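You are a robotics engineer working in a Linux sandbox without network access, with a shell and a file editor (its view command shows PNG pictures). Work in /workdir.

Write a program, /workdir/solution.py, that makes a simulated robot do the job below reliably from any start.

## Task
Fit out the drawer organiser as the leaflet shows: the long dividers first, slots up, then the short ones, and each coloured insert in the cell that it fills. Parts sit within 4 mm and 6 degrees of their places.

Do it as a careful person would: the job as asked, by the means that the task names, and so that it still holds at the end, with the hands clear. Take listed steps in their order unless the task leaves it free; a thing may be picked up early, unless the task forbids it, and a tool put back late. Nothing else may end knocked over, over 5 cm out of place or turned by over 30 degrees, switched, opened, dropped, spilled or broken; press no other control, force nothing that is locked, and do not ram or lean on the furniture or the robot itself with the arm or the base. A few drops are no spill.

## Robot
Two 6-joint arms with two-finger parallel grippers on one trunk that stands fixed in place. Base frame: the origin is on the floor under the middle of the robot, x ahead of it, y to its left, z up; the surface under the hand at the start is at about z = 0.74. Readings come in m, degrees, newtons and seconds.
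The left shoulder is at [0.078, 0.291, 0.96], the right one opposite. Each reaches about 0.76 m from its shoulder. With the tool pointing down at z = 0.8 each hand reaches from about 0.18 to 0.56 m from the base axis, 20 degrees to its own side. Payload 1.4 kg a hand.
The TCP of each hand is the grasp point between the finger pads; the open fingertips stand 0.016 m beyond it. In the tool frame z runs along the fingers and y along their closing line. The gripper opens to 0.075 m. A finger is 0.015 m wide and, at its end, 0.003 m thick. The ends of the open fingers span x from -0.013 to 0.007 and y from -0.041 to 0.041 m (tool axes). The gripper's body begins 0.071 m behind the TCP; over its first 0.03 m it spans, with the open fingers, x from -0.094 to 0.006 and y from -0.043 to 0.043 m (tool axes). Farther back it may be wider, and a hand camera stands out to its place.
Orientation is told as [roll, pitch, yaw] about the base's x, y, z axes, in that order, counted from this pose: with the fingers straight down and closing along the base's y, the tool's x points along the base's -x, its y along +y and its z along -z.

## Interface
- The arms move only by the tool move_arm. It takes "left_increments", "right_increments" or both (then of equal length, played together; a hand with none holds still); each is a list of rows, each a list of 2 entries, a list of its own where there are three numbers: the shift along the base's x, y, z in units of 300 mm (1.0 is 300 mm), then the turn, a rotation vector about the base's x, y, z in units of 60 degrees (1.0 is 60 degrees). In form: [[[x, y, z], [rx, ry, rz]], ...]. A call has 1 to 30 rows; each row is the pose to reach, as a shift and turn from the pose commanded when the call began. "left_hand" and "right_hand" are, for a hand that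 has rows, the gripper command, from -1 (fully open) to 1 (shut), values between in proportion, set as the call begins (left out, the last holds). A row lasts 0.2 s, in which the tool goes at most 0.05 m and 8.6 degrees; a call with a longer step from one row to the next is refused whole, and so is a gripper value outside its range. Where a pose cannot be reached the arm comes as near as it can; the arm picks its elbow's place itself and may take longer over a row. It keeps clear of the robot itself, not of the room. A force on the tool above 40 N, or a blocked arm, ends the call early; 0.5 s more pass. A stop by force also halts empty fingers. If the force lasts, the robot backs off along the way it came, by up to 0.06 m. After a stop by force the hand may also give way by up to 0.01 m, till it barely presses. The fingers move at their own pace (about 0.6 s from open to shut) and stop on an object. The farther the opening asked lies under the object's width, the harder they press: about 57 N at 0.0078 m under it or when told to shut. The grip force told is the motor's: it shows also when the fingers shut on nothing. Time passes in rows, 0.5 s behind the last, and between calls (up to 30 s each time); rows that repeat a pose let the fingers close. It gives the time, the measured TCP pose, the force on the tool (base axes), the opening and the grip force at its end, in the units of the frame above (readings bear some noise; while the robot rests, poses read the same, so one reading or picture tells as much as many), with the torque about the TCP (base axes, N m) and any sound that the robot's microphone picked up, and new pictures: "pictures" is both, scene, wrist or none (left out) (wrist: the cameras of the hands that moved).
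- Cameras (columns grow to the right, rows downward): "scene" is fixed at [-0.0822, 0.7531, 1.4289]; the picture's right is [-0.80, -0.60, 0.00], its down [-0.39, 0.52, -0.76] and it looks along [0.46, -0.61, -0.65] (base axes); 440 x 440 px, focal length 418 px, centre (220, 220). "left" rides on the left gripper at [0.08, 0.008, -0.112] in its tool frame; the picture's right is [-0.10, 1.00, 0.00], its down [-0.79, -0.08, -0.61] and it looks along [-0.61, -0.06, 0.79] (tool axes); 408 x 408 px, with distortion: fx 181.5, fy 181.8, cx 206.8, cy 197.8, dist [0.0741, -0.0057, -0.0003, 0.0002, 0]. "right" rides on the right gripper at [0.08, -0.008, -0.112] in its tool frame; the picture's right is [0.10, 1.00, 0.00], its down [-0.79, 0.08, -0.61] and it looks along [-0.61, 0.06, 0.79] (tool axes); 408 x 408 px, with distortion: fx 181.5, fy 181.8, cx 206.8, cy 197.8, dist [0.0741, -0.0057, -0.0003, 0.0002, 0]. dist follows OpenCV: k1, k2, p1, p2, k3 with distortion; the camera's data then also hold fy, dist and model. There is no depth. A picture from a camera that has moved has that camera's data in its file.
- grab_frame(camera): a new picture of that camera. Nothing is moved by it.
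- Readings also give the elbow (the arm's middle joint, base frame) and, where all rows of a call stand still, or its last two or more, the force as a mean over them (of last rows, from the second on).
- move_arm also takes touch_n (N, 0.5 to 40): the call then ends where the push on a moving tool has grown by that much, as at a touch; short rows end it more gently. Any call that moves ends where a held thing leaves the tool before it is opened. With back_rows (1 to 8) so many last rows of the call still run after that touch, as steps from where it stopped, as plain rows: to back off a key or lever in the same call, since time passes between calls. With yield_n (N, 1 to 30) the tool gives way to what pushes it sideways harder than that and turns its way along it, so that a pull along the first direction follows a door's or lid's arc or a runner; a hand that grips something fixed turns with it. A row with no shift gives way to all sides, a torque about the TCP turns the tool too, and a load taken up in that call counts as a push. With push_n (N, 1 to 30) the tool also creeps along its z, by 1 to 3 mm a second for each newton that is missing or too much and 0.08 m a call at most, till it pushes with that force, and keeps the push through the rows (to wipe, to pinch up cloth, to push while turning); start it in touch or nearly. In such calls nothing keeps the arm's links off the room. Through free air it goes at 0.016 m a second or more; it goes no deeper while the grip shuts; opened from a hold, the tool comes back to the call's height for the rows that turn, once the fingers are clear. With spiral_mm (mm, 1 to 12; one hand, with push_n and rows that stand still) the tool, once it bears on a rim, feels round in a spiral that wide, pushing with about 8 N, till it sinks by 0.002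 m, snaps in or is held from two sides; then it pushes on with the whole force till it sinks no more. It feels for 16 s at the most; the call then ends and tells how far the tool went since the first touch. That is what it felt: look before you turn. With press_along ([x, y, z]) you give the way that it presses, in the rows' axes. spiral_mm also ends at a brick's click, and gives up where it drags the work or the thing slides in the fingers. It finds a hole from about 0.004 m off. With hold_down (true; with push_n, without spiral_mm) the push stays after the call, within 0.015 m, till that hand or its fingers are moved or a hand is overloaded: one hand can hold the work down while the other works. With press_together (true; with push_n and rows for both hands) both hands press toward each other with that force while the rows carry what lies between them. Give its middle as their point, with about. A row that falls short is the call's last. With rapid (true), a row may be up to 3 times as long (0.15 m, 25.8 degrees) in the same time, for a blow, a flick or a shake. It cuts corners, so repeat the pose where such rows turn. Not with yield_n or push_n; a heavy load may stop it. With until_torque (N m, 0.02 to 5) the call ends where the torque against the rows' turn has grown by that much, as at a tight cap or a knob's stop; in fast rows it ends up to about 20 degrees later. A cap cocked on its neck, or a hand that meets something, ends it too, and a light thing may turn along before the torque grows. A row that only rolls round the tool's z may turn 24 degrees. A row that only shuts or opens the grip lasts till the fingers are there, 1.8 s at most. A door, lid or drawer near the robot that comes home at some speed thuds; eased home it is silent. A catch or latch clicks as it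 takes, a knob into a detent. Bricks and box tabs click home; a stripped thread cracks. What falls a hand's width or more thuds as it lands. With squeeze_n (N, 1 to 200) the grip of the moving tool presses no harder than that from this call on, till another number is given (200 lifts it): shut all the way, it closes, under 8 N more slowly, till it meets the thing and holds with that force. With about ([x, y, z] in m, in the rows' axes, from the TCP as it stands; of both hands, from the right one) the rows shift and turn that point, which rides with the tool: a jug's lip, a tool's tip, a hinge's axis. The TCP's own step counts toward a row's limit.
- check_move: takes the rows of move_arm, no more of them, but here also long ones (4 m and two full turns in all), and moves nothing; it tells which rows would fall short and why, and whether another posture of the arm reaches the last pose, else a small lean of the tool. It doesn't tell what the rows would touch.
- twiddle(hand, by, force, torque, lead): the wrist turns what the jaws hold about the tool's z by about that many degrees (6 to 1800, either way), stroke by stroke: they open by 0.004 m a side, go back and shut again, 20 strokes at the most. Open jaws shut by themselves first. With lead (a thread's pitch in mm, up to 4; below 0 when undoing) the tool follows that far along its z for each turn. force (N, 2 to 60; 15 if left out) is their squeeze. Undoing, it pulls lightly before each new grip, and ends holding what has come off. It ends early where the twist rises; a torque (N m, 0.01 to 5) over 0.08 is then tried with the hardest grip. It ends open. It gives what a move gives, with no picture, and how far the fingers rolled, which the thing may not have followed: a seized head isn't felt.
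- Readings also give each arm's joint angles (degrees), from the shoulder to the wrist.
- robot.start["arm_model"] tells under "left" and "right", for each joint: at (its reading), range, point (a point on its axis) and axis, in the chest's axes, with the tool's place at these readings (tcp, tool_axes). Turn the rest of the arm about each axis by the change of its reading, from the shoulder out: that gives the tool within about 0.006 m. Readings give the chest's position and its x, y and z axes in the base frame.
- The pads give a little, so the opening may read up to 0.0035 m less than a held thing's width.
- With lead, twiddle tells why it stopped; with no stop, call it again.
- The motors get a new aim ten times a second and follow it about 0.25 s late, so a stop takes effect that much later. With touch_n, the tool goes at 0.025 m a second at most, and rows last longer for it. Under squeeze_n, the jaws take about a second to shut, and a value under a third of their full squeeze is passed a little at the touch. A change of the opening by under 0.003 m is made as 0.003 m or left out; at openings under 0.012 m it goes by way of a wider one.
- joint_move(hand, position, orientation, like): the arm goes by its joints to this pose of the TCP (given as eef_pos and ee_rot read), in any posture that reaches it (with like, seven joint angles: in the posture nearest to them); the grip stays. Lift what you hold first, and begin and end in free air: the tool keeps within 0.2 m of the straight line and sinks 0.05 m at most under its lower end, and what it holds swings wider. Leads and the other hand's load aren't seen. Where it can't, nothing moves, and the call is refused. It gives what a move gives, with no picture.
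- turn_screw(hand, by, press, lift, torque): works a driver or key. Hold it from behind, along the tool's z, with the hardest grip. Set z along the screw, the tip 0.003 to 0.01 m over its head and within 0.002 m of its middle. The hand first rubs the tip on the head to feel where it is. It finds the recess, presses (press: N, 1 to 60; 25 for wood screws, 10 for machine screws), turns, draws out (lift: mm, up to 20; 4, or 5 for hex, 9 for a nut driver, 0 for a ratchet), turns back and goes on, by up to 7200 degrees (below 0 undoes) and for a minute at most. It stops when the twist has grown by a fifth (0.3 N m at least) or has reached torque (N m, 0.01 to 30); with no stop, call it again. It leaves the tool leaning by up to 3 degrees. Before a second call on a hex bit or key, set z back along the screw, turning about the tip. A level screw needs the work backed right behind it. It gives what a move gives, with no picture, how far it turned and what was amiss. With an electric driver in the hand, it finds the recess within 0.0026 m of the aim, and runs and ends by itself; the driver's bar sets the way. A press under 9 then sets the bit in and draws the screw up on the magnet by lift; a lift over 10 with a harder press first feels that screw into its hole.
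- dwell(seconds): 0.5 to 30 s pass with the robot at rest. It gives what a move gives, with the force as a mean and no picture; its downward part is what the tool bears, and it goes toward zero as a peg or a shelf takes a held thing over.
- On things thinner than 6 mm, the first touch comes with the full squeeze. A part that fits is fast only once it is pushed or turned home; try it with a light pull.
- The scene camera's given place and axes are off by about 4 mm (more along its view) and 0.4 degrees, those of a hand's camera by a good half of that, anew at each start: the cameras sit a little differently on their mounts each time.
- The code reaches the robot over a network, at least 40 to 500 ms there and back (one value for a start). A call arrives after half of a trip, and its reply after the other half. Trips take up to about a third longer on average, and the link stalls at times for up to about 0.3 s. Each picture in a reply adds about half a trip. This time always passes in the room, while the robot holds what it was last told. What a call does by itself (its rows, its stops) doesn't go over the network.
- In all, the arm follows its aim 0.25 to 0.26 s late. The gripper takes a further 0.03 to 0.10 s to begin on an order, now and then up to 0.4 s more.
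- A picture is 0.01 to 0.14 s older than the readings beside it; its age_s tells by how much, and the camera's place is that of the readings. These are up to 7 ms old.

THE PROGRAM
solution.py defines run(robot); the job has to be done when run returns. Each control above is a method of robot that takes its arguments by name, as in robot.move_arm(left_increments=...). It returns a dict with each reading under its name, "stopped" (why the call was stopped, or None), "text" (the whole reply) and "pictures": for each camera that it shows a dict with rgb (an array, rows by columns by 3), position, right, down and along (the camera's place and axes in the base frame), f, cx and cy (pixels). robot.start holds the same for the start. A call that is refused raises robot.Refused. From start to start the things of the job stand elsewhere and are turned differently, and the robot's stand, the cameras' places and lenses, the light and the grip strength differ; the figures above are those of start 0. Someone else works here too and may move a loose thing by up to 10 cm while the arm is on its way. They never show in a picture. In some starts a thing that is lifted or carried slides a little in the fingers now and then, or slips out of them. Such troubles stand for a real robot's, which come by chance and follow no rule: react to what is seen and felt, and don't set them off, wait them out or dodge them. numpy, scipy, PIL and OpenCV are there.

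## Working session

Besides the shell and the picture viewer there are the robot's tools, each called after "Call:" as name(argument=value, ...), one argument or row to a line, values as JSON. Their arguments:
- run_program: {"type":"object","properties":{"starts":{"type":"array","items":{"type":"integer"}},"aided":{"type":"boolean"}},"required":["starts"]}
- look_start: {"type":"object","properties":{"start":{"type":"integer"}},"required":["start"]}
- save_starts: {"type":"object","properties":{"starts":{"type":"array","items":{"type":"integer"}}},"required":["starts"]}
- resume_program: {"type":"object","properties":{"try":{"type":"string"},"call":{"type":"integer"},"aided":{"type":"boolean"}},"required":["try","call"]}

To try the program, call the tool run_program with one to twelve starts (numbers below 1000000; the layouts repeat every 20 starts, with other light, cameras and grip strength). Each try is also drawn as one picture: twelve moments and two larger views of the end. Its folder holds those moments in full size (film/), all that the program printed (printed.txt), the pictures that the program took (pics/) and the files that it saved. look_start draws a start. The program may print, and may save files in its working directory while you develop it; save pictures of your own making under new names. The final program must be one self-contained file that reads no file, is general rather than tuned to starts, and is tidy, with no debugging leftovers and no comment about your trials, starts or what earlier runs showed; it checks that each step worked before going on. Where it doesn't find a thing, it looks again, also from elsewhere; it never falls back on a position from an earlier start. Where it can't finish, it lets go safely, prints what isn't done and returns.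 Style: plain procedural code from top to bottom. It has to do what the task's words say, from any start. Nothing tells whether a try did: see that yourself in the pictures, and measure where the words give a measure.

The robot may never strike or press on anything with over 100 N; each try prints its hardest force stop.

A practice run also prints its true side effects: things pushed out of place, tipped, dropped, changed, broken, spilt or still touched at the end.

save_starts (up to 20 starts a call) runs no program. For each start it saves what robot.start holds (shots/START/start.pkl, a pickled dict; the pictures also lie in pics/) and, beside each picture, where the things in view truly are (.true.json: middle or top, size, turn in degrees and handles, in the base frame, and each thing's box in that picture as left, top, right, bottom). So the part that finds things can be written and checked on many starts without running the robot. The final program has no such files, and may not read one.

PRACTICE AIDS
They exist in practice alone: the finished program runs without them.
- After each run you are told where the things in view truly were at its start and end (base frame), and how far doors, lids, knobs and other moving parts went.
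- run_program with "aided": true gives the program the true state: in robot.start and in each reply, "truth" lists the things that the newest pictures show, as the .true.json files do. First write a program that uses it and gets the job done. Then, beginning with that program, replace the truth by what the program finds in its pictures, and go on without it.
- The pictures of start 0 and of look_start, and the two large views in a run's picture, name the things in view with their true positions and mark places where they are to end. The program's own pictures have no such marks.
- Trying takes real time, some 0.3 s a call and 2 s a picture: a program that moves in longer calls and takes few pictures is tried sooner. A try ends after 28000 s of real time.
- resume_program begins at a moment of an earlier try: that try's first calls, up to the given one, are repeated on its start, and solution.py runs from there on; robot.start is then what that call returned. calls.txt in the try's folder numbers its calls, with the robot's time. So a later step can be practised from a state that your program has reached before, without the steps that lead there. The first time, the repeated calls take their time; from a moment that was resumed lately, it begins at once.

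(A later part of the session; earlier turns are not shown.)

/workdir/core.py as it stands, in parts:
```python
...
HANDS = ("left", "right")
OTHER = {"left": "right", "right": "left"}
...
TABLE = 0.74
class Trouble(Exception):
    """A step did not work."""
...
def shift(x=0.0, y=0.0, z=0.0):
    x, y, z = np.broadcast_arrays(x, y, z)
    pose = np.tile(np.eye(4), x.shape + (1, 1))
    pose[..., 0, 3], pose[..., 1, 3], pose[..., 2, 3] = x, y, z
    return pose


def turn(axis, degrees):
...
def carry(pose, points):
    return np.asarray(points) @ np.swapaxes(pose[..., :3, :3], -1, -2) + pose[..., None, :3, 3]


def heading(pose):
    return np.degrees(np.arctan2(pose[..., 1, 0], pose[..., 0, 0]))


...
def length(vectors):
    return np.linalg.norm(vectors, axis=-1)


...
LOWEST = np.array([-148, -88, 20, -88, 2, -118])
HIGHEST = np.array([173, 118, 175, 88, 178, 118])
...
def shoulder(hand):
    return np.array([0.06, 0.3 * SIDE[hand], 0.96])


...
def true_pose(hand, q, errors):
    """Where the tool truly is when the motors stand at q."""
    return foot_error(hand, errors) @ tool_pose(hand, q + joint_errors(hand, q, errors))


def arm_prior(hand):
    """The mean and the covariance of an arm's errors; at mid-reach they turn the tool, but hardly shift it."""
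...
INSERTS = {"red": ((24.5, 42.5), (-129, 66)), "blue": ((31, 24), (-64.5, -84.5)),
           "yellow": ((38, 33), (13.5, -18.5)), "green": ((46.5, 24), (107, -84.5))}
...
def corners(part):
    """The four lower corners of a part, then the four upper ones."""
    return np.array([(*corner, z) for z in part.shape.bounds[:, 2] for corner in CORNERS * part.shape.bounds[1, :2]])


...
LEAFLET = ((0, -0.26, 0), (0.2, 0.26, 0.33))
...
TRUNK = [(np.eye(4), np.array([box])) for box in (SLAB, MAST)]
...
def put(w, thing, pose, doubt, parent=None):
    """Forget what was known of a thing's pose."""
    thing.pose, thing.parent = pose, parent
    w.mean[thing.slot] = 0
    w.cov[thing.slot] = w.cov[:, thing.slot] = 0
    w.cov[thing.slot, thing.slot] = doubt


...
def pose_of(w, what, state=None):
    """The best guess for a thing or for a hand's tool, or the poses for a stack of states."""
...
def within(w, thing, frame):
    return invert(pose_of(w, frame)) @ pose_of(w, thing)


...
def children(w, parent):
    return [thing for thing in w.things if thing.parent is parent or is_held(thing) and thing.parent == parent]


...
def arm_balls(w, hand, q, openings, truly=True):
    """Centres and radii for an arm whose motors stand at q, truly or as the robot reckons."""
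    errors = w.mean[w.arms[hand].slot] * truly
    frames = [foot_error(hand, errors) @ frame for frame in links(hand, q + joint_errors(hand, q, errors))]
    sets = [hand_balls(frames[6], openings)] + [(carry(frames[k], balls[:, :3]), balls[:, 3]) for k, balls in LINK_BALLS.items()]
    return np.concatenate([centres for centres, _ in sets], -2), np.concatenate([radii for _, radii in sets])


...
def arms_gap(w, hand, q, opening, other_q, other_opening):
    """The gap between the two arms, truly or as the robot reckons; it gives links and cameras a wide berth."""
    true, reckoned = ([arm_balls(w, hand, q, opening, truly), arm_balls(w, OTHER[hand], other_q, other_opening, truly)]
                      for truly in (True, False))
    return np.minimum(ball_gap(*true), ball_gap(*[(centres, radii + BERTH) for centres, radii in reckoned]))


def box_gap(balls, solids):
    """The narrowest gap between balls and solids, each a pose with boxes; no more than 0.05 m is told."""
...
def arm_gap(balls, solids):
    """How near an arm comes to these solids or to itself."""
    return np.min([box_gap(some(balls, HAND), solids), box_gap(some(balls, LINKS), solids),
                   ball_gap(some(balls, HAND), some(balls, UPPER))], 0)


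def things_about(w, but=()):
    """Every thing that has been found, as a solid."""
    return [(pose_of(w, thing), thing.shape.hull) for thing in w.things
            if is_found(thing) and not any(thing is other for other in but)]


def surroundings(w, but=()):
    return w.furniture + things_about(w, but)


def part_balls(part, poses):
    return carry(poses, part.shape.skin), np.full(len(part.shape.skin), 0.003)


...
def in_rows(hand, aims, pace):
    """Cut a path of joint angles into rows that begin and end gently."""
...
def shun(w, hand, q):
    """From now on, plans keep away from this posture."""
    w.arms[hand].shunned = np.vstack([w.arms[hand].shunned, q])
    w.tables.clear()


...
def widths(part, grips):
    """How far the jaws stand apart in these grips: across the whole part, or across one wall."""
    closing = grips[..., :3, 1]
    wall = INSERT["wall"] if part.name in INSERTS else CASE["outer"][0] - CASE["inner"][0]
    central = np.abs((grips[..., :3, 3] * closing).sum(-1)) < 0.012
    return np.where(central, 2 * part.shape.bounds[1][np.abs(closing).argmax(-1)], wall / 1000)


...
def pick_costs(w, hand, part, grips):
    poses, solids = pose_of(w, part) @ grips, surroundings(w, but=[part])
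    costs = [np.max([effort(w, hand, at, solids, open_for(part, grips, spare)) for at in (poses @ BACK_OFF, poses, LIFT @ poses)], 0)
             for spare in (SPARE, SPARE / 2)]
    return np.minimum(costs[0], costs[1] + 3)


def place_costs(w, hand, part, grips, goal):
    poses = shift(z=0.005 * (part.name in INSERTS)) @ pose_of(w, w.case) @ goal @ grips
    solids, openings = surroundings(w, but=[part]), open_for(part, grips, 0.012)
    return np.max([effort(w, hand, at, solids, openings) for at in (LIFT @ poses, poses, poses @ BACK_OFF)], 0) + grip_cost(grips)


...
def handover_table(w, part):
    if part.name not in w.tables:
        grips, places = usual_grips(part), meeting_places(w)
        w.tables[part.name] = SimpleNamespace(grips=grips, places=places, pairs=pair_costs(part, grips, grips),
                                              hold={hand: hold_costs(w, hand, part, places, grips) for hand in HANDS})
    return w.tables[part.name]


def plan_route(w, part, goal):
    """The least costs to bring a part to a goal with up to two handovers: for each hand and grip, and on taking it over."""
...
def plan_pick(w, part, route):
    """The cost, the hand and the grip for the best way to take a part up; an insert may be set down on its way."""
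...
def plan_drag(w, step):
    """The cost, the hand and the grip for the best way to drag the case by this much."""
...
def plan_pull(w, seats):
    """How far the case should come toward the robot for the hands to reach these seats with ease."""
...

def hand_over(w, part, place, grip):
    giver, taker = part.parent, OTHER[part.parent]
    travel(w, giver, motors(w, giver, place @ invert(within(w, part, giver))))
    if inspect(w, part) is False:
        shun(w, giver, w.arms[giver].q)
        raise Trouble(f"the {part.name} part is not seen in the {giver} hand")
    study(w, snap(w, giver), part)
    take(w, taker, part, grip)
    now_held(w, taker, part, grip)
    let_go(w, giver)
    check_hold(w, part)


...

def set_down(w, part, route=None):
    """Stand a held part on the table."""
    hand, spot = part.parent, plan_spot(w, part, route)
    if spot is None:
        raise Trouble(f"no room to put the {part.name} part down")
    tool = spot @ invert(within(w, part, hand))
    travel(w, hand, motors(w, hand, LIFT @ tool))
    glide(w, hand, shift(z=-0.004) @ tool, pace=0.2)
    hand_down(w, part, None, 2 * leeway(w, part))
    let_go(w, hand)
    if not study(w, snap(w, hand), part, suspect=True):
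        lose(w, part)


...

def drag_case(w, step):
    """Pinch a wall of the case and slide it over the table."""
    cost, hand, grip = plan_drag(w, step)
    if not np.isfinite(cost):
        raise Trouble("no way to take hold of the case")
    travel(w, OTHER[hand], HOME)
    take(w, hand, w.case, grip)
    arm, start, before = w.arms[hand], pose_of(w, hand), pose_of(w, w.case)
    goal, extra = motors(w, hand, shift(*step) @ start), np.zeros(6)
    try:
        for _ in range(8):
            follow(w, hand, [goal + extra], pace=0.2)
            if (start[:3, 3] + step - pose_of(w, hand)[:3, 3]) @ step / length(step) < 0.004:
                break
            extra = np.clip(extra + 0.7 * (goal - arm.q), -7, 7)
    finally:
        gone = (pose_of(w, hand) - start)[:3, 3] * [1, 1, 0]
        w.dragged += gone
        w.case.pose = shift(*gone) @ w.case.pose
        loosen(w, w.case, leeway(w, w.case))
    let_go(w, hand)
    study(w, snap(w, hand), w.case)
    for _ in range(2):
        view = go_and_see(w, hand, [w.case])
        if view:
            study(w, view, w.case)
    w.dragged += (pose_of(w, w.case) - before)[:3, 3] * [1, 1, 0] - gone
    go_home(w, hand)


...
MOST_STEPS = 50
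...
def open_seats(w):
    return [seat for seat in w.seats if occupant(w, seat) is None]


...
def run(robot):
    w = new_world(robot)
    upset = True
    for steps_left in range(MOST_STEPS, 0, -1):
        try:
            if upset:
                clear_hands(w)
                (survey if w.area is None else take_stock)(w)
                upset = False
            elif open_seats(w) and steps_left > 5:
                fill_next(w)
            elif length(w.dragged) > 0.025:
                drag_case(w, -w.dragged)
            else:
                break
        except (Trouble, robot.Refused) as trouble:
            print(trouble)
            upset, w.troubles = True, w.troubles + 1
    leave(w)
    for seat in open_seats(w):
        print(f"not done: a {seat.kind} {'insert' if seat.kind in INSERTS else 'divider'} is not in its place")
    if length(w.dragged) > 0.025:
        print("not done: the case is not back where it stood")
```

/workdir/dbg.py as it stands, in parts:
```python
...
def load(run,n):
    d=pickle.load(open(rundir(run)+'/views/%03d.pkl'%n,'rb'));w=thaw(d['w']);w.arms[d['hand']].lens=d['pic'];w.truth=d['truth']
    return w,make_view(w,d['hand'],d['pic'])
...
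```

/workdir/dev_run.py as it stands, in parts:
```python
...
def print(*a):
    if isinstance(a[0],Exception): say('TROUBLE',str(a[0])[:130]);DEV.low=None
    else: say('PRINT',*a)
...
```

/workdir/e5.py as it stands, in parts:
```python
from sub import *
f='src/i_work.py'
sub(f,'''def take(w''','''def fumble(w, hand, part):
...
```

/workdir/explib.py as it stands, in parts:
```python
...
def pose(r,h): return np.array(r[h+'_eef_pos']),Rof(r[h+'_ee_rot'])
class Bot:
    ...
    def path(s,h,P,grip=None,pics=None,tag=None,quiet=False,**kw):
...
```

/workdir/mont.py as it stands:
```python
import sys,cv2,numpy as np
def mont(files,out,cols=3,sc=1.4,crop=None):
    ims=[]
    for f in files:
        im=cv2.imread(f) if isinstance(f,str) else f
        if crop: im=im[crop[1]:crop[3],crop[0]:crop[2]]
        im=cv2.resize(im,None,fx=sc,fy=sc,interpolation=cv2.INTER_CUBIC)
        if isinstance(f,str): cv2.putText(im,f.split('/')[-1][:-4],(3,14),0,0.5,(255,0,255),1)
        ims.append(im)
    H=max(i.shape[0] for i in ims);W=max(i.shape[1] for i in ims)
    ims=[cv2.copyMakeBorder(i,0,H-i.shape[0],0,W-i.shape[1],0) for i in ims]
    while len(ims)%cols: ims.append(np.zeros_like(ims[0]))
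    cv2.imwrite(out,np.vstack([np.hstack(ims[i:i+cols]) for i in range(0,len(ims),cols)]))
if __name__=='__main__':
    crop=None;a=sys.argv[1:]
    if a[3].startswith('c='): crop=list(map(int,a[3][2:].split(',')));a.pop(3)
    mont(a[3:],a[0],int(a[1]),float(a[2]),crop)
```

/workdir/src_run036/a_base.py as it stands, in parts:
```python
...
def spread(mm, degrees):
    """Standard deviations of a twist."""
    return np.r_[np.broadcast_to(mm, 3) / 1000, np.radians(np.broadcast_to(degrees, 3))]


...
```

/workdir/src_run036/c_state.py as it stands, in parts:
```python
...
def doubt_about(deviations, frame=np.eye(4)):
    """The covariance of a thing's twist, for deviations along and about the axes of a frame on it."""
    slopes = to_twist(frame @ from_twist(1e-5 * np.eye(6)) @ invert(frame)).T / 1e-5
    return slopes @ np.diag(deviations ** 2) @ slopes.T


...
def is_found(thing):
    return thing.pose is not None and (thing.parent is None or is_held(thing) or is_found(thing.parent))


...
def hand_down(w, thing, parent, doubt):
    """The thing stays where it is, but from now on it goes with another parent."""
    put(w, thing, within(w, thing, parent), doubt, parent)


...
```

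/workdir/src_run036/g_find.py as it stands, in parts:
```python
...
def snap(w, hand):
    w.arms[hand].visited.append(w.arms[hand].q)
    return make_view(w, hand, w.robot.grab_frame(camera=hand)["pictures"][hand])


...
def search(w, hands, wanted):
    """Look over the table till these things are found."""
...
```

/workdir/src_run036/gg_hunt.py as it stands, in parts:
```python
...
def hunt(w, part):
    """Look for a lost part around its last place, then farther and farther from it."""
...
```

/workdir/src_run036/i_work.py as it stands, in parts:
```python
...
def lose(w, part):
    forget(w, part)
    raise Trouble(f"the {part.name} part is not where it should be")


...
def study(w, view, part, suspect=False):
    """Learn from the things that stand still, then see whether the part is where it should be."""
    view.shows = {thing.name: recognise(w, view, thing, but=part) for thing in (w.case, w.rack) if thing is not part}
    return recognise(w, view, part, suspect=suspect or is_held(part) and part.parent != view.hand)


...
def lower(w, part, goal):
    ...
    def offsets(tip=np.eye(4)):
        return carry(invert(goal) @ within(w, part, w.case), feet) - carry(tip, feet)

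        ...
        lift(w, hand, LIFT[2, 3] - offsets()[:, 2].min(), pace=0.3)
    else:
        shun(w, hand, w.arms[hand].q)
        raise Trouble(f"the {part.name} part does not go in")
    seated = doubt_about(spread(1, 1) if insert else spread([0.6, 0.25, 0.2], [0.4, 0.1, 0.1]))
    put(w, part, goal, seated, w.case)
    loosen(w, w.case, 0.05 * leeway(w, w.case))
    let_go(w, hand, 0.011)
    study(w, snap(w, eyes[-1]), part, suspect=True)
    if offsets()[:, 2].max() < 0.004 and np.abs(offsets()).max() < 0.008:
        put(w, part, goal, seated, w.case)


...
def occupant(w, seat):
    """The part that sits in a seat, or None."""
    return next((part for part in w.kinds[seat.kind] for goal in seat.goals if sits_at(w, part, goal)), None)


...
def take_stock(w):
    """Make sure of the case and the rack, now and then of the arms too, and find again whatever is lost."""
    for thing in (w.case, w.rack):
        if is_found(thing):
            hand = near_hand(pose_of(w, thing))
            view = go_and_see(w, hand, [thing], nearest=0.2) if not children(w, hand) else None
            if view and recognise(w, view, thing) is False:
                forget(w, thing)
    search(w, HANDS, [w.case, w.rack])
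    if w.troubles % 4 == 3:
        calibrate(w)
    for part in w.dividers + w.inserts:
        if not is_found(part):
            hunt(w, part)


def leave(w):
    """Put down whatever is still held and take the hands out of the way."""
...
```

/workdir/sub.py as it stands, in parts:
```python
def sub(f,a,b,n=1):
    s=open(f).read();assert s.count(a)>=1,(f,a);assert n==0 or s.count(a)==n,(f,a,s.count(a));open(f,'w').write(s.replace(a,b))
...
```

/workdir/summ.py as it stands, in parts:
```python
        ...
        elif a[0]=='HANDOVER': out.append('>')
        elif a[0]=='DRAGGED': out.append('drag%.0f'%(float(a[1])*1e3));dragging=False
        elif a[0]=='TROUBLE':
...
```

```bash
cd /workdir && awk '$1>=157 && $1<=183' runs/036_start145/log.txt | cut -c1-160; cat dbg.py | head -40
```

```text
158 snap 52 left t=301 cam [32.5 21.3 85.5]
158     learn case q0.60 n97 s4 [-0.6 1.5 -0.4 | 0.15 0.01 -0.11]
158     learn rack q0.60 n298 s6 [0.5 0.2 0.4 | 0.10 -0.09 -0.03]
158     learn short4 q0.50 n145 s1 [-0.0 -0.1 -0.0 | 0.01 0.00 0.03]
159   shut 0.005
161 snap 53 left t=306 cam [32.8 21.3 93.1]
161     learn case q0.66 n144 s1 [-0.3 0.6 -0.0 | 0.04 0.01 -0.06]
161     learn rack q0.68 n334 s10 [0.1 0.5 0.8 | 0.10 -0.06 -0.04]
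161     learn short4 q0.52 n63 s6 [-0.4 -1.7 -0.1 | 0.57 0.05 -0.40]
163 snap 54 right t=309 cam [39.1 -2.7 94.1]
163     learn case q0.60 n27 s0 [-0.2 3.7 -0.1 | 0.02 0.02 0.23]
163     locate rack False
163     NOT SEEN rack
163     learn short4 q0.66 n194 s10 [-1.2 1.5 -27.8 | -0.23 11.32 0.87]
163     votes short4 35.6 -173
164 SETDOWN short4
171 snap 55 left t=328 cam [34.6 17.3 93.4]
171     learn case q0.73 n280 s6 [-1.0 -1.9 0.9 | -0.23 0.05 -0.08]
171     learn rack q0.62 n361 s2 [-0.5 0.3 -0.2 | -0.02 0.07 0.09]
171     learn short4 q0.53 n178 s3 [-9.1 -0.4 -0.2 | 0.27 -3.56 -0.70]
171 TAKE left short4 -15,0,9/180:-24
174 snap 56 left t=333 cam [32.9 17.3 89.3]
174     learn case q0.74 n240 s5 [-0.8 -1.3 0.6 | -0.20 0.04 -0.00]
174     learn rack q0.67 n302 s2 [-0.4 0.1 -0.2 | -0.04 0.06 0.06]
174     learn short4 q0.49 n174 s0 [-2.2 0.1 -1.4 | -0.08 0.09 -0.01]
177 snap 57 left t=337 cam [34.7 17.3 85.1]
177     learn case q0.70 n149 s1 [0.1 -0.4 -0.3 | -0.00 -0.03 0.06]
177     learn rack q0.67 n177 s3 [0.0 -0.2 -0.4 | -0.06 0.05 -0.01]
177     learn short4 q0.65 n85 s1 [-0.7 -0.0 -0.5 | -0.23 2.62 0.17]
178   shut 0.005
180 snap 58 left t=342 cam [34.9 17.3 92.4]
180     learn case q0.70 n229 s2 [-0.3 -0.8 0.5 | -0.14 0.02 0.01]
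180     learn rack q0.67 n329 s1 [-0.0 0.1 0.1 | 0.01 0.02 0.01]
180     learn short4 q0.71 n63 s0 [-0.6 0.1 0.2 | 0.26 0.15 0.07]
182 snap 59 right t=347 cam [ 45.8 -10.1  98.8]
182     learn case q0.71 n263 s1 [0.7 0.4 0.2 | -0.01 -0.05 0.06]
182     learn rack q0.51 n224 s0 [-0.2 -1.8 -0.0 | -0.00 0.00 -0.07]
182     learn short4 q0.65 n204 s1 [9.8 -0.1 1.3 | -0.37 1.26 -0.16]
182     votes short4 58.7 179
183 LOWER short4 left -26,0,7/-179:-20 [-100.    0.]
import core,pickle,cv2,numpy as np,glob,sys,time
from core import *
from mont import mont
np.set_printoptions(precision=3,suppress=True,linewidth=180)
SH={'case':case_shape(),'rack':rack_shape(),'long':divider_shape('long'),'short':divider_shape('short'),**{c:insert_shape(c) for c in INSERTS}}
LENS=pickle.load(open('/workdir/shots/0/start.pkl','rb'))['pictures']
def thaw(w):
    for t in w.things: t.shape=SH[t.name]
    for h in HANDS: w.arms[h].lens=LENS[h]
    return w
def rundir(r): return glob.glob(f'/workdir/runs/{r}*')[0]
def load(run,n):
    d=pickle.load(open(rundir(run)+'/views/%03d.pkl'%n,'rb'));w=thaw(d['w']);w.arms[d['hand']].lens=d['pic'];w.truth=d['truth']
    return w,make_view(w,d['hand'],d['pic'])
def overlay(w,view,things=None,sc=2,mask=False,gamma=.8):
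    im=cv2.resize((255*(view.lens['rgb'][...,::-1]/255.)**gamma).astype(np.uint8),None,fx=sc,fy=sc,interpolation=cv2.INTER_CUBIC)
    for t in w.things if things is None else things:
        if not is_found(t): continue
        p=sight(w,view.hand,t)[0];e=visible_edges(w,view,[t],p)
        for x,y in (project(view.lens,carry(p,e.points))+.5)*sc-.5: cv2.circle(im,(int(round(x)),int(round(y))),1 if sc>2 else 0,(255,255,0),-1)
    if mask:
        f=cv2.resize(view.free,None,fx=sc,fy=sc);im[cv2.Canny((f>.5).astype(np.uint8)*255,50,100)>0]=(255,0,255)
    return im[:int(280*sc)]
def labels(v,sc=2):
    c=v.colours;lab=c['red'][...,None]*[0,0,255]+c['green'][...,None]*[0,200,0]+c['blue'][...,None]*[255,0,0]+c['yellow'][...,None]*[0,255,255]+c['wood'][...,None]*[160,200,230]
    return cv2.resize(np.clip(lab*v.free[...,None],0,255).astype(np.uint8)[:280],None,fx=sc,fy=sc)
def fmt(t): return '[%s | %s]'%(' '.join('%.1f'%(v*1e3) for v in t[:3]),' '.join('%.2f'%v for v in np.degrees(t[3:])))
if __name__=='__main__':
    run,sc=sys.argv[1],float(sys.argv[2]);ims=[]
    for a in sys.argv[3:]:
        w,v=load(run,int(a.rstrip('lr')));im=labels(v,sc) if a[-1]=='l' else overlay(w,v,[] if a[-1]=='r' else None,sc=sc);cv2.putText(im,a+' '+v.hand,(4,16),0,.6,(255,0,255),2);ims.append(im)
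    mont(ims,'v/a.png',min(len(ims),int(1700/408/sc)),1)
```

```bash
cd /workdir && cat > t50.py <<'EOF'
import sys,glob,re,collections
C=collections.Counter();Q=collections.defaultdict(list)
for d in sorted(sum([glob.glob(f'runs/{r}_start*') for r in sys.argv[1:]],[])):
    L=open(d+'/log.txt').read().split('\n');cur=None
    for i,l in enumerate(L):
        a=l.split()
        if len(a)>2 and a[1]=='LOWER': cur=a[2]
        if len(a)>2 and a[1]=='LOWERED':
            j=i
            while ' snap ' not in L[j]: j-=1
            t='\n'.join(L[j:i]);m=re.search(r'learn %s q(\S+) n(\d+) s(\d+) \[(.*)\|'%cur,t)
            k='divider' if cur[-1].isdigit() else 'insert'
            r='seen' if m else 'NOT' if 'NOT SEEN '+cur in t else 'none'
            C[k,r]+=1
            if m: Q[k].append((float(m[1]),int(m[2])))
            if r!='seen' or not l.split('[')[1].replace('-','').startswith('0.0 0.0 0.0'): print(d,cur,L[j].split()[2:4],r,l[4:60])
import numpy as np
print(C)
for k,v in Q.items(): print(k,np.percentile(v,[1,5,25,50,75],axis=0).T)
EOF
python3 t50.py 030 031 036
```

```text
Counter({('divider', 'seen'): 180, ('insert', 'seen'): 144})
divider [[  0.4795   0.6095   0.71     0.78     0.83  ]
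 [ 78.16   100.8    129.75   163.     228.    ]]
insert [[  0.49   0.53   0.59   0.66   0.74]
 [ 72.43  78.    94.75 108.5  119.  ]]
```

```bash
cd /workdir && python3 - <<'EOF'
from sub import sub
f='src/i_work.py'
sub(f,'''    study(w, snap(w, eyes[-1]), part, suspect=True)
    if offsets()''','''    if not study(w, snap(w, eyes[-1]), part, suspect=True):
        lose(w, part)
    if offsets()''')
sub(f,'''        if not is_found(part):
            hunt(w, part)
''','''        if not is_found(part):
            hunt(w, part)
            if any(part is occupant(w, seat) for seat in w.seats):
                hand_down(w, part, w.case, doubt_about(spread(1, 1)))
''')
EOF
python3 build.py dev_common.py dev_run.py
python3 - <<'EOF'
import json,glob,numpy as np
np.set_printoptions(precision=3,suppress=True,linewidth=200)
import pickle
L=[]
for s in range(20):
    T={}
    for f in glob.glob(f'shots/{s}/**/*.true.json',recursive=True):
        d=json.load(open(f))
        for t in (d if isinstance(d,list) else d['things']): T[t['name']]=t
    L.append(T)
    if s==0: print(T['red insert'],list(T))
pickle.dump(L,open('layouts.pkl','wb'))
for s,T in enumerate(L):
    c=np.array(T['bamboo case']['centre'][:2])
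    print(s,c,'%.0f'%T['bamboo case']['yaw'],*[(str(np.array(T[k]['centre'][:2])-c)+'%.0f'%T[k]['yaw'] if k in T else '-') for k in('divider board','bin board','leaflet')])
EOF
```

```text
{'name': 'red insert', 'centre': [0.388, -0.225, 0.783], 'size': [0.049, 0.085, 0.068], 'yaw': -133.0, 'tilt': 0, 'foot_top_z': [0.749, 0.817], 'box': [-5, 165, 39, 227]} ['bamboo case', 'long divider', 'short divider', 'red insert', 'yellow insert', 'green insert', 'blue insert', 'bin board', 'divider board', 'leaflet']
0 [0.383 0.053] -89 [0.038 0.347]-99 [ 0.041 -0.303]-92 [0.339 0.004]-90
1 [ 0.466 -0.138] -94 [-0.047  0.336]-95 [-0.022 -0.343]-81 -
2 [ 0.572 -0.169] 0 [-0.031  0.388]-87 - -
3 [ 0.414 -0.024] -92 [-0.004  0.337]-83 [ 0.03 -0.35]-80 -
4 [0.402 0.073] -5 [0.    0.324]-90 [ 0.   -0.34]-83 -
5 [ 0.428 -0.035] 85 [-0.005  0.345]-83 [-0.003 -0.319]-93 -
6 [0.52  0.041] -174 [0.001 0.294]-85 [ 0.036 -0.335]-76 -
7 [ 0.461 -0.054] -172 [0.017 0.344]-94 [ 0.012 -0.307]-104 -
8 [ 0.524 -0.088] -94 [-0.08   0.314]-88 [-0.066 -0.34 ]-85 -
9 [0.395 0.009] 11 [0.015 0.331]-107 [ 0.049 -0.351]-97 -
10 [ 0.556 -0.174] -4 [-0.002  0.392]-98 - -
11 [ 0.404 -0.096] -178 [0.029 0.331]-92 [ 0.002 -0.323]-107 -
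12 [ 0.504 -0.035] -93 [-0.025  0.323]-91 [-0.062 -0.349]-87 -
13 [ 0.478 -0.021] -87 [-0.062  0.335]-92 [-0.05 -0.33]-94 [ 0.247 -0.015]-89
14 [0.534 0.069] -92 [-0.053  0.343]-90 [-0.031 -0.311]-96 -
15 [ 0.507 -0.033] -82 [0.027 0.335]-89 [-0.008 -0.338]-102 -
16 [ 0.451 -0.124] -88 [0.002 0.33 ]-92 [ 0.018 -0.326]-100 -
17 [0.574 0.077] -91 [-0.066  0.329]-87 [-0.071 -0.322]-80 -
18 [0.426 0.031] -90 [-0.004  0.329]-93 [-0.049 -0.337]-93 [ 0.261 -0.042]-82
19 [ 0.498 -0.037] 81 [-0.037  0.343]-84 [-0.043 -0.332]-94 -
```

```bash
cd /workdir && cat > mock.py <<'EOF'
"""kinematic dry run on made-up layouts: mock.py FIRST LAST"""
import core,sys,pickle,time,traceback,builtins
from core import *
START=pickle.load(open('shots/0/start.pkl','rb'));LAY=pickle.load(open('layouts.pkl','rb'))
OUT=[];VERB=len(sys.argv)>3
def log(s):
    OUT.append(s)
    if VERB: builtins.print(s,flush=True)
class Robot:
    start=START
    class Refused(Exception): pass
def make_layout(w,r):
    while True:
        for t in [w.case,w.rack]+w.inserts: put(w,t,None,0)
        c=np.array([r.uniform(.375,.585),r.uniform(-.18,.09)])
        put(w,w.case,shift(*c,TABLE)@turn('z',r.choice([-90,-90,0,180,90])+r.uniform(-12,12)),0)
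        k=c+[r.uniform(-.08,.04),r.uniform(.29,.39)]
        if not(.39<k[0]<.565 and .15<k[1]<.42): continue
        put(w,w.rack,shift(*k,TABLE+.0005)@turn('z',r.uniform(-17,10)),0)
        if box_gap(part_balls(w.case,w.case.pose),things_about(w,but=[w.case]))<.012: continue
        b=c+[r.uniform(-.07,.05),r.uniform(-.35,-.28)]
        T=LAY[r.choice([i for i,T in enumerate(LAY) if 'bin board' in T and all(c+' insert' in T for c in INSERTS)])]
        ok=True
        for p in w.inserts:
            at=b+np.subtract(T[p.name+' insert']['centre'][:2],T['bin board']['centre'][:2])+r.normal(0,.015,2)
            P=shift(*at,.783)@turn('z',r.uniform(-180,180))@turn('x',r.choice([0,0,0,1])*r.uniform(-12,12))
            ok&=bool(box_gap(part_balls(p,P),things_about(w))>.012 and .28<at[0]<.69 and at[1]>-.575 and length(at-shoulder('right')[:2])<.665)
            put(w,p,P,0)
        if ok: return
def survey(w):
    r=np.random.default_rng(SEED);make_layout(w,r)
    for h,arm in w.arms.items(): w.mean[arm.slot]=r.multivariate_normal(*arm_prior(h))
    rim=carry(pose_of(w,w.case),corners(w.case))
    w.furniture[3:]=[(shift(max(rim[:,0].max()+.01,.57),rim[:,1].mean(),TABLE)@turn('y',33),np.array([LEAFLET]))]
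    feet=np.vstack([carry(pose_of(w,t),corners(t))[:,:2] for t in w.things]);w.area=np.array([feet.min(0),feet.max(0)])
    if r.random()<.4:
        t=r.choice([w.case]*2+w.inserts);old=t.pose
        for _ in range(20):
            a=r.uniform(0,6.3);P=shift(*r.uniform(.05,.095)*np.array([np.cos(a),np.sin(a)]))@old
            if box_gap(part_balls(t,P),w.furniture[1:]+things_about(w,but=[t]))>.01 and (t is w.case or length(P[:2,3]-shoulder('right')[:2])<.665): t.pose=P;log('{moved %s}'%t.name);break
    log('case %.0f,%.0f,%.0f'%(*w.case.pose[:2,3]*1e3,heading(w.case.pose)));core.W=w;w.case0=w.case.pose
def follow(w,hand,path,pace=1.):
    arm,o=w.arms[hand],w.arms[OTHER[hand]];rows=in_rows(hand,[arm.q,*path],1.)
    def gaps(q): return np.array([arms_gap(w,hand,q,arm.opening,o.q,o.opening),arm_gap(arm_balls(w,hand,q,arm.opening,truly=False),TRUNK)-.004])
    g=gaps(rows).min(1)
    if (g<np.minimum(-.002,gaps(arm.q)-.002)).any():
        shun(w,hand,path[-1]);raise Trouble('%s refused %s'%(hand,(g*1e3).round()))
    for p in children(w,hand):
        if pace==1:
            gap=box_gap(part_balls(p,true_pose(hand,rows,w.mean[arm.slot])@within(w,p,hand)),surroundings(w,but=[p])).min()
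            if gap<0: log('!load %.0f'%(gap*1e3))
    arm.q=arm.aim=np.clip(path[-1],LOWEST+.7,HIGHEST-.7)
def set_jaws(w,hand,opening,squeeze=200): w.arms[hand].opening=opening if opening else getattr(w,'width',.005)
def study(w,view,part,suspect=False): view.shows={'case':True};return True
def hunt(w,part): put(w,part,part.last,0)
def note_(name,f):
    g=getattr(core,name)
    def h(*a,**k): f(*a,**k);return g(*a,**k)
    setattr(core,name,h)
for k,v in dict(survey=survey,follow=follow,set_jaws=set_jaws,study=study,hunt=hunt,relax=lambda *a:0,reset_aim=lambda *a:0,calibrate=lambda w:0,recognise=lambda *a,**k:True,
    check_direction=lambda *a:0,snap=lambda w,h:SimpleNamespace(hand=h),MOST_STEPS=30,print=lambda t:log('[%s]'%str(t).replace('the ','')[:50])).items(): setattr(core,k,v)
note_('take',lambda w,h,p,g:setattr(w,'width',float(widths(p,g))-.0005))
note_('lower',lambda w,p,g:log(p.name[0]+p.parent[0].upper()));note_('hand_over',lambda *a:log('>'));note_('drag_case',lambda w,s:log('drag%.0f'%(-s[0]*1e3)));note_('set_down',lambda w,p,*a:log('down:'+p.name))
if __name__=='__main__':
    for SEED in range(int(sys.argv[1]),int(sys.argv[2])):
        OUT.clear();t=time.time()
        try: core.run(Robot())
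        except Exception: log('CRASH '+traceback.format_exc(limit=-2)[-400:])
        s=[o for i,o in enumerate(OUT) if o not in OUT[max(0,i-2):i] or o[0]!='[']
        builtins.print(SEED,'FAIL' if any('not done' in o or 'CRASH' in o for o in OUT) else 'ok',' '.join(s)[:420],'|%.0fs'%(time.time()-t),flush=True)
EOF
export OMP_NUM_THREADS=1 OPENBLAS_NUM_THREADS=1; (timeout 560 python3 mock.py 0 3 > m0.txt 2>&1 & timeout 560 python3 mock.py 3 6 > m1.txt 2>&1; wait); cat m0.txt m1.txt
```

```text
0 ok case 581,5,95 drag80 > lR > > lL > sR > sR > sR rR bR yR down:green gL drag-80 |46s
1 ok case 538,-14,100 drag100 > lR > lR > sR > sR > sR rR bR yR gR drag-100 |34s
2 ok case 430,-99,-10 lL lL > > sL > > sL > > sL rR bR yR gR |34s
3 ok {moved red} case 430,-26,-4 lL lL > > sL > > sL > > sL rR bR yR gR |32s
4 ok {moved blue} case 480,78,100 drag100 > > lL drag30 > > lL > sR > sR > > sL rR bR yR down:green gL drag-130 |42s
5 ok case 544,38,-5 drag30 lL lL sL sL > > > sR rR bR yR gR drag-30 |39s
```

```bash
cd /workdir; export OMP_NUM_THREADS=1 OPENBLAS_NUM_THREADS=1; (python3 mock.py 6 106 > m0.txt 2>&1 & python3 mock.py 106 206 > m1.txt 2>&1; wait); cat m0.txt m1.txt | wc -l
```

```text
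Still running in the background as job /tmp/bash_jobs.1000/e8ab23d112de (pid 12190).
```

```bash
cd /workdir && cat m0.txt m1.txt | wc -l; cat m0.txt m1.txt | grep -E 'FAIL|\[|!' | cut -c1-330
```

```text
56
12 FAIL case 480,-59,93 > lR > lR > sR > sR > sR rR bR yR [green part is not where it should be] [not done: a green insert is not in its place] |86s
18 FAIL case 491,-16,-3 lL lL > sR [short part is not where it should be] [not done: a short divider is not in its place] [not done: a red insert is not in its place] [not done: a blue insert is not in its place] [not done: a yellow insert is not in its place] [not done: a green insert is not in its place] |94s
19 FAIL case 554,-64,8 drag45 lL lL > sR > sR [short part is not where it should be] drag-45 [not done: a short divider is not in its place] [not done: a red insert is not in its place] [not done: a blue insert is not in its place] [not done: a yellow insert is not in its place] [not done: a green insert is not in its place] |69
21 FAIL case 539,-16,-10 drag45 lL lL > > sL [short part is not where it should be] drag-45 [not done: a short divider is not in its place] [not done: a red insert is not in its place] [not done: a blue insert is not in its place] [not done: a yellow insert is not in its place] [not done: a green insert is not in its place] |98s
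23 FAIL case 536,49,3 lL lL > > sL [short part is not where it should be] [not done: a short divider is not in its place] [not done: a red insert is not in its place] [not done: a blue insert is not in its place] [not done: a yellow insert is not in its place] [not done: a green insert is not in its place] |97s
```

```bash
cd /workdir && kill -- -$(cat /tmp/bash_jobs.1000/e8ab23d112de/pid); cat m0.txt m1.txt | grep -E 'FAIL|\[|!' | cut -c1-100; cat > t51.py <<'EOF'
import mock,core,sys,builtins
from core import *
np.set_printoptions(precision=1,suppress=True,linewidth=200)
class Stop(Exception): pass
def lose(w,part):
    P=pose_of(w,part);print('LOST',part.name,P[:3,3]*1e3,'hd %.0f'%heading(P),'case',pose_of(w,w.case)[:2,3]*1e3,'rack',pose_of(w,w.rack)[:2,3]*1e3,'area',w.area.ravel()*1e3,'dragged',w.dragged*1e3)
    T=handover_table(w,part)
    print(' pick',[(h,'%.1f'%pick_costs(w,h,part,T.grips).min(),np.isfinite(pick_costs(w,h,part,T.grips)).sum()) for h in HANDS])
    for seat in open_seats(w):
        if seat.kind!=part.name: continue
        for g in seat.goals:
            r=plan_route(w,part,g)
            print(' seat',g[:2,3]*1e3,'place',[(h,'%.1f'%place_costs(w,h,part,T.grips,g).min(),int(np.isfinite(place_costs(w,h,part,T.grips,g)).sum())) for h in HANDS],'route',['%.1f'%r.costs[h].min() for h in HANDS],'plan',plan_pick(w,part,r)[:2])
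    print(' pull',plan_pull(w,open_seats(w)),'drag',[plan_drag(w,np.array([-p,0,0]))[:2] for p in(.03,.06)])
    raise Stop
core.lose=lose
for s in sys.argv[1:]:
    mock.SEED=int(s);mock.OUT.clear();mock.VERB=False
    try: core.run(mock.Robot())
    except Stop: pass
    print(s,' '.join(mock.OUT))
EOF
export OMP_NUM_THREADS=1 OPENBLAS_NUM_THREADS=1; (python3 t51.py 12 18 19 > o1.txt 2>&1 & python3 t51.py 21 23 > o2.txt 2>&1; wait); cat o1.txt o2.txt | sed 's/np.float64//g;s/np.int64//g'
```

```text
12 FAIL case 480,-59,93 > lR > lR > sR > sR > sR rR bR yR [green part is not where it should be] [no
18 FAIL case 491,-16,-3 lL lL > sR [short part is not where it should be] [not done: a short divider
19 FAIL case 554,-64,8 drag45 lL lL > sR > sR [short part is not where it should be] drag-45 [not do
21 FAIL case 539,-16,-10 drag45 lL lL > > sL [short part is not where it should be] drag-45 [not don
23 FAIL case 536,49,3 lL lL > > sL [short part is not where it should be] [not done: a short divider
Traceback (most recent call last):
  File "/workdir/t51.py", line 19, in <module>
    try: core.run(mock.Robot())
         ~~~~~~~~^^^^^^^^^^^^^^
  File "/workdir/core.py", line 2078, in run
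    fill_next(w)
    ~~~~~~~~~^^^
  File "/workdir/core.py", line 2017, in fill_next
    bring(w, part, route)
    ~~~~~^^^^^^^^^^^^^^^^
  File "/workdir/core.py", line 1920, in bring
    lose(w, part)
    ~~~~^^^^^^^^^
  File "/workdir/t51.py", line 6, in lose
    P=pose_of(w,part);print('LOST',part.name,P[:3,3]*1e3,'hd %.0f'%heading(P),'case',pose_of(w,w.case)[:2,3]*1e3,'rack',pose_of(w,w.rack)[:2,3]*1e3,'area',w.area.ravel()*1e3,'dragged',w.dragged*1e3)
                      ~~~~~^^^^^^^^^^^^^^^^^^^^^^^^^^^^^^^^^^^^^^^^^^^^^^^^^^^^^^^^^^^^^^^^^^^^^^^^^^^^^^^^^^^^^^^^^^^^^^^^^^^^^^^^^^^^^^^^^^^^^^^^^^^^^^^^^^^^^^^^^^^^^^^^^^^^^^^^^^^^^^^^^^^^^^^^^^^
TypeError: <lambda>() takes 1 positional argument but 12 were given
Traceback (most recent call last):
  File "/workdir/t51.py", line 19, in <module>
    try: core.run(mock.Robot())
         ~~~~~~~~^^^^^^^^^^^^^^
  File "/workdir/core.py", line 2078, in run
    fill_next(w)
    ~~~~~~~~~^^^
  File "/workdir/core.py", line 2017, in fill_next
    bring(w, part, route)
    ~~~~~^^^^^^^^^^^^^^^^
  File "/workdir/core.py", line 1920, in bring
    lose(w, part)
    ~~~~^^^^^^^^^
  File "/workdir/t51.py", line 6, in lose
    P=pose_of(w,part);print('LOST',part.name,P[:3,3]*1e3,'hd %.0f'%heading(P),'case',pose_of(w,w.case)[:2,3]*1e3,'rack',pose_of(w,w.rack)[:2,3]*1e3,'area',w.area.ravel()*1e3,'dragged',w.dragged*1e3)
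                      ~~~~~^^^^^^^^^^^^^^^^^^^^^^^^^^^^^^^^^^^^^^^^^^^^^^^^^^^^^^^^^^^^^^^^^^^^^^^^^^^^^^^^^^^^^^^^^^^^^^^^^^^^^^^^^^^^^^^^^^^^^^^^^^^^^^^^^^^^^^^^^^^^^^^^^^^^^^^^^^^^^^^^^^^^^^^^^^^
TypeError: <lambda>() takes 1 positional argument but 12 were given
```

```bash
cd /workdir && sed -i 's/^class Stop/print=builtins.print\nclass Stop/' t51.py && export OMP_NUM_THREADS=1 OPENBLAS_NUM_THREADS=1; (python3 t51.py 12 18 19 > o1.txt 2>&1 & python3 t51.py 21 23 > o2.txt 2>&1; wait); cat o1.txt o2.txt | sed 's/np.float64//g;s/np.int64//g' | cut -c1-220
```

```text
LOST green [ 668.4 -348.9  783. ] hd 70 case [480.  -58.8] rack [452.4 260.3] area [ 272.6 -571.8  705.1  401.6] dragged [0. 0. 0.]
 pick [('left', 'inf', (0)), ('right', 'inf', (0))]
 seat [107.  -84.5] place [('left', '1.2', 10), ('right', 'inf', 0)] route ['1.2', 'inf'] plan ((inf), 'left')
 seat [107.  -84.5] place [('left', '1.2', 10), ('right', 'inf', 0)] route ['1.2', 'inf'] plan ((inf), 'left')
 pull [-0.  0.  0.] drag [((0.2642062824475323), 'right'), ((0.25768051897223526), 'right')]
12 case 480,-59,93 > lR > lR > sR > sR > sR rR bR yR
LOST short [521.8 266.2 774.5] hd 7 case [490.6 -15.8] rack [516.3 313.9] area [ 304.2 -503.3  694.   452. ] dragged [0. 0. 0.]
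 pick [('left', '0.0', (49)), ('right', 'inf', (0))]
 seat [-29.   0.] place [('left', '1.2', 27), ('right', '0.3', 42)] route ['1.2', '0.3'] plan ((inf), 'left')
 seat [56.  0.] place [('left', 'inf', 0), ('right', '1.1', 20)] route ['5.3', '1.1'] plan ((inf), 'left')
 pull [-0.  0.  0.] drag [((0.30736143439130487), 'right'), ((0.30731193260421236), 'right')]
18 case 491,-16,-3 lL lL > sR
LOST short [533.8 281.9 774.5] hd -3 case [508.7 -63.9] rack [533.8 281.9] area [ 299.2 -483.1  733.9  411.1] dragged [-45.2  -0.2   0. ]
 pick [('left', '0.0', (58)), ('right', 'inf', (0))]
 seat [56.  0.] place [('left', '1.8', 10), ('right', '232.8', 1)] route ['1.8', '6.3'] plan ((inf), 'left')
 pull [-0.  0.  0.] drag [((0.6013624974974445), 'right'), ((0.5996698481700794), 'right')]
19 case 554,-64,8 drag45 lL lL > sR > sR
LOST short [534.7 371.7 774.5] hd -6 case [494.1 -16.4] rack [534.7 371.7] area [ 345.6 -457.   722.1  507.1] dragged [-44.9   0.1   0. ]
 pick [('left', '0.0', (52)), ('right', 'inf', (0))]
 seat [-29.   0.] place [('left', '1.0', 38), ('right', '0.3', 27)] route ['1.0', '0.3'] plan ((inf), 'left')
 seat [56.  0.] place [('left', 'inf', 0), ('right', '2.0', 9)] route ['6.6', '2.0'] plan ((inf), 'left')
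 pull [-0.  0.  0.] drag [((0.14453976501781765), 'right'), ((0.1379964958627771), 'right')]
21 case 539,-16,-10 drag45 lL lL > > sL
LOST short [558.6 388.5 774.5] hd -11 case [535.5  48.7] rack [558.6 388.5] area [ 364.  -460.4  743.   537. ] dragged [0. 0. 0.]
 pick [('left', '0.0', (55)), ('right', 'inf', (0))]
 seat [-29.   0.] place [('left', '0.3', 45), ('right', '0.9', 19)] route ['0.3', '0.9'] plan ((inf), 'left')
 seat [56.  0.] place [('left', '2.0', 15), ('right', 'inf', 0)] route ['2.0', '6.5'] plan ((inf), 'left')
 pull [-0.  0.  0.] drag [((0.24354121613825136), 'left'), ((0.24098576190078022), 'left')]
23 case 536,49,3 lL lL > > sL
```

```bash
cd /workdir
mkdir -p mk && sed -i "s/^    raise Stop/    w.robot=None;import pickle;pickle.dump((w,part),open('mk\/%d.pkl'%mock.SEED,'wb'));raise Stop/" t51.py && export OMP_NUM_THREADS=1 OPENBLAS_NUM_THREADS=1; (python3 t51.py 12 18 19 > o1.txt 2>&1 & python3 t51.py 21 23 > o2.txt 2>&1; wait); cat > t52.py <<'EOF'
import pickle,sys,core,time
from core import *
def gd(g):
    x=-g[:3,0];return '%d/%d:%d'%(g[0,3]*1e3,np.degrees(np.arctan2(x[1],x[0])),-np.degrees(np.arcsin(x[2])))
for s in sys.argv[1:]:
    w,part=pickle.load(open(f'mk/{s}.pkl','rb'));T=handover_table(w,part);p=pick_costs(w,'left',part,T.grips);ok=np.isfinite(p)
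    print(s,len(T.grips),'pickable',' '.join(gd(g) for g in T.grips[p<1][::3]))
    print('  holdable places L',np.isfinite(T.hold['left'][:,ok]).sum(0).max(),'partners',np.isfinite(T.pairs[ok]).sum(1).max())
    step={h:np.min([a[:,None]+T.pairs+b for a,b in zip(T.hold[h],T.hold[OTHER[h]])],0) for h in HANDS}
    r=(p[:,None]+step['left']).min(0);print('  after 1:',(r<20).sum(),' '.join(gd(g) for g in T.grips[r<20][::3]))
    l=(r[:,None]+step['right']).min(0);print('  after 2:',(l<20).sum(),' '.join(gd(g) for g in T.grips[l<20][::5]))
    r3=(l[:,None]+step['left']).min(0);l4=(r3[:,None]+step['right']).min(0)
    for seat in open_seats(w):
        if seat.kind=='short':
            c={h:place_costs(w,h,part,T.grips,seat.goals[0]) for h in HANDS}
            print('  seat',seat.goals[0][0,3],['%.1f'%(a+c[h]).min() for a,h in zip((p,r,l,r3,l4),HANDS*3)],{h[0]:' '.join(gd(g) for g in T.grips[c[h]<10][::4]) for h in HANDS})
EOF
python3 t52.py 18 19 21 23
```

```text
18 184 pickable -75/0:-48 -60/0:-40 -60/0:-14 -45/0:-32 -30/0:-48 -30/0:-24 -15/0:-40 -15/0:-14 0/0:-32 15/0:-32 30/0:-24 60/0:-32
  holdable places L 98 partners 60
  after 1: 60 -30/0:25 0/0:25 0/180:-32 15/0:25 15/180:-32 30/0:13 30/180:-40 30/180:-14 45/180:-48 45/180:-24 60/0:0 60/180:-48 60/180:-24 75/0:0 75/180:-48 75/180:-24 75/180:13 90/0:13 90/180:-40 90/180:-14
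  after 2: 60 -90/0:-48 -90/0:0 -90/180:25 -75/0:-14 -75/180:25 -60/0:-14 -45/0:-48 -45/0:0 -30/0:-32 -15/0:-48 -15/180:13 0/0:-24
  seat -0.029 ['inf', 'inf', 'inf', 'inf', 'inf'] {'l': '-30/180:-32 45/180:-48 60/0:13 60/180:-14 75/180:-14', 'r': '-90/0:-40 -90/0:0 -30/0:-40 -30/0:0 -15/0:-24 60/0:-32 90/0:-32'}
  seat 0.056 ['inf', 'inf', 'inf', 'inf', 'inf'] {'l': '', 'r': '-90/0:-32 -30/0:-40 -15/0:-32'}
19 184 pickable -75/0:-48 -60/0:-32 -60/0:0 -45/0:-32 -45/0:0 -30/0:-32 -15/0:-48 -15/0:-24 0/0:-40 0/0:-14 15/0:-14 30/0:-14 60/0:-32
  holdable places L 107 partners 60
  after 1: 60 -30/0:25 0/0:25 0/180:-32 15/0:25 15/180:-32 30/0:13 30/180:-40 30/180:-14 45/180:-48 45/180:-24 60/0:0 60/180:-48 60/180:-24 75/0:0 75/180:-48 75/180:-24 75/180:13 90/0:13 90/180:-40 90/180:-14
  after 2: 60 -90/0:-48 -90/0:0 -90/180:25 -75/0:-14 -75/180:25 -60/0:-14 -45/0:-48 -45/0:0 -30/0:-32 -15/0:-48 -15/180:13 0/0:-24
  seat 0.056 ['inf', 'inf', 'inf', 'inf', 'inf'] {'l': '45/180:-48 75/180:-48', 'r': ''}
21 184 pickable -75/0:-48 -60/0:-40 -60/0:-14 -45/0:-32 -30/0:-48 -30/0:-24 -15/0:-40 -15/0:-14 0/0:-32 15/0:-32 30/0:-24 60/0:-32
  holdable places L 103 partners 60
  after 1: 60 -30/0:25 0/0:25 0/180:-32 15/0:25 15/180:-32 30/0:13 30/180:-40 30/180:-14 45/180:-48 45/180:-24 60/0:0 60/180:-48 60/180:-24 75/0:0 75/180:-48 75/180:-24 75/180:13 90/0:13 90/180:-40 90/180:-14
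  after 2: 60 -90/0:-48 -90/0:0 -90/180:25 -75/0:-14 -75/180:25 -60/0:-14 -45/0:-48 -45/0:0 -30/0:-32 -15/0:-48 -15/180:13 0/0:-24
  seat -0.029 ['inf', 'inf', 'inf', 'inf', 'inf'] {'l': '-30/0:13 0/180:-24 45/180:-48 45/180:-14 60/180:-40 75/0:0 75/180:-24 90/180:-24', 'r': '-90/0:-24 -30/0:-40 -15/0:-40 45/0:-32 75/0:-32'}
  seat 0.056 ['inf', 'inf', 'inf', 'inf', 'inf'] {'l': '', 'r': '-90/0:-32'}
23 184 pickable -75/0:-48 -60/0:-32 -60/0:0 -45/0:-32 -30/0:-48 -30/0:-24 -15/0:-40 -15/0:-14 0/0:-32 15/0:-32 30/0:-32 45/0:-24
  holdable places L 120 partners 60
  after 1: 60 -30/0:25 0/0:25 0/180:-32 15/0:25 15/180:-32 30/0:13 30/180:-40 30/180:-14 45/180:-48 45/180:-24 60/0:0 60/180:-48 60/180:-24 75/0:0 75/180:-48 75/180:-24 75/180:13 90/0:13 90/180:-40 90/180:-14
  after 2: 60 -90/0:-48 -90/0:0 -90/180:25 -75/0:-14 -75/180:25 -60/0:-14 -45/0:-48 -45/0:0 -30/0:-32 -15/0:-48 -15/180:13 0/0:-24
  seat -0.029 ['inf', 'inf', 'inf', 'inf', 'inf'] {'l': '-90/180:-32 -30/180:-14 0/180:-32 45/180:-48 45/180:-14 60/180:-40 60/180:0 75/180:-32 90/180:-40 90/180:0', 'r': '-90/0:-32 -30/0:-40 -15/0:-32'}
  seat 0.056 ['inf', 'inf', 'inf', 'inf', 'inf'] {'l': '45/0:13 60/180:-40', 'r': ''}
```

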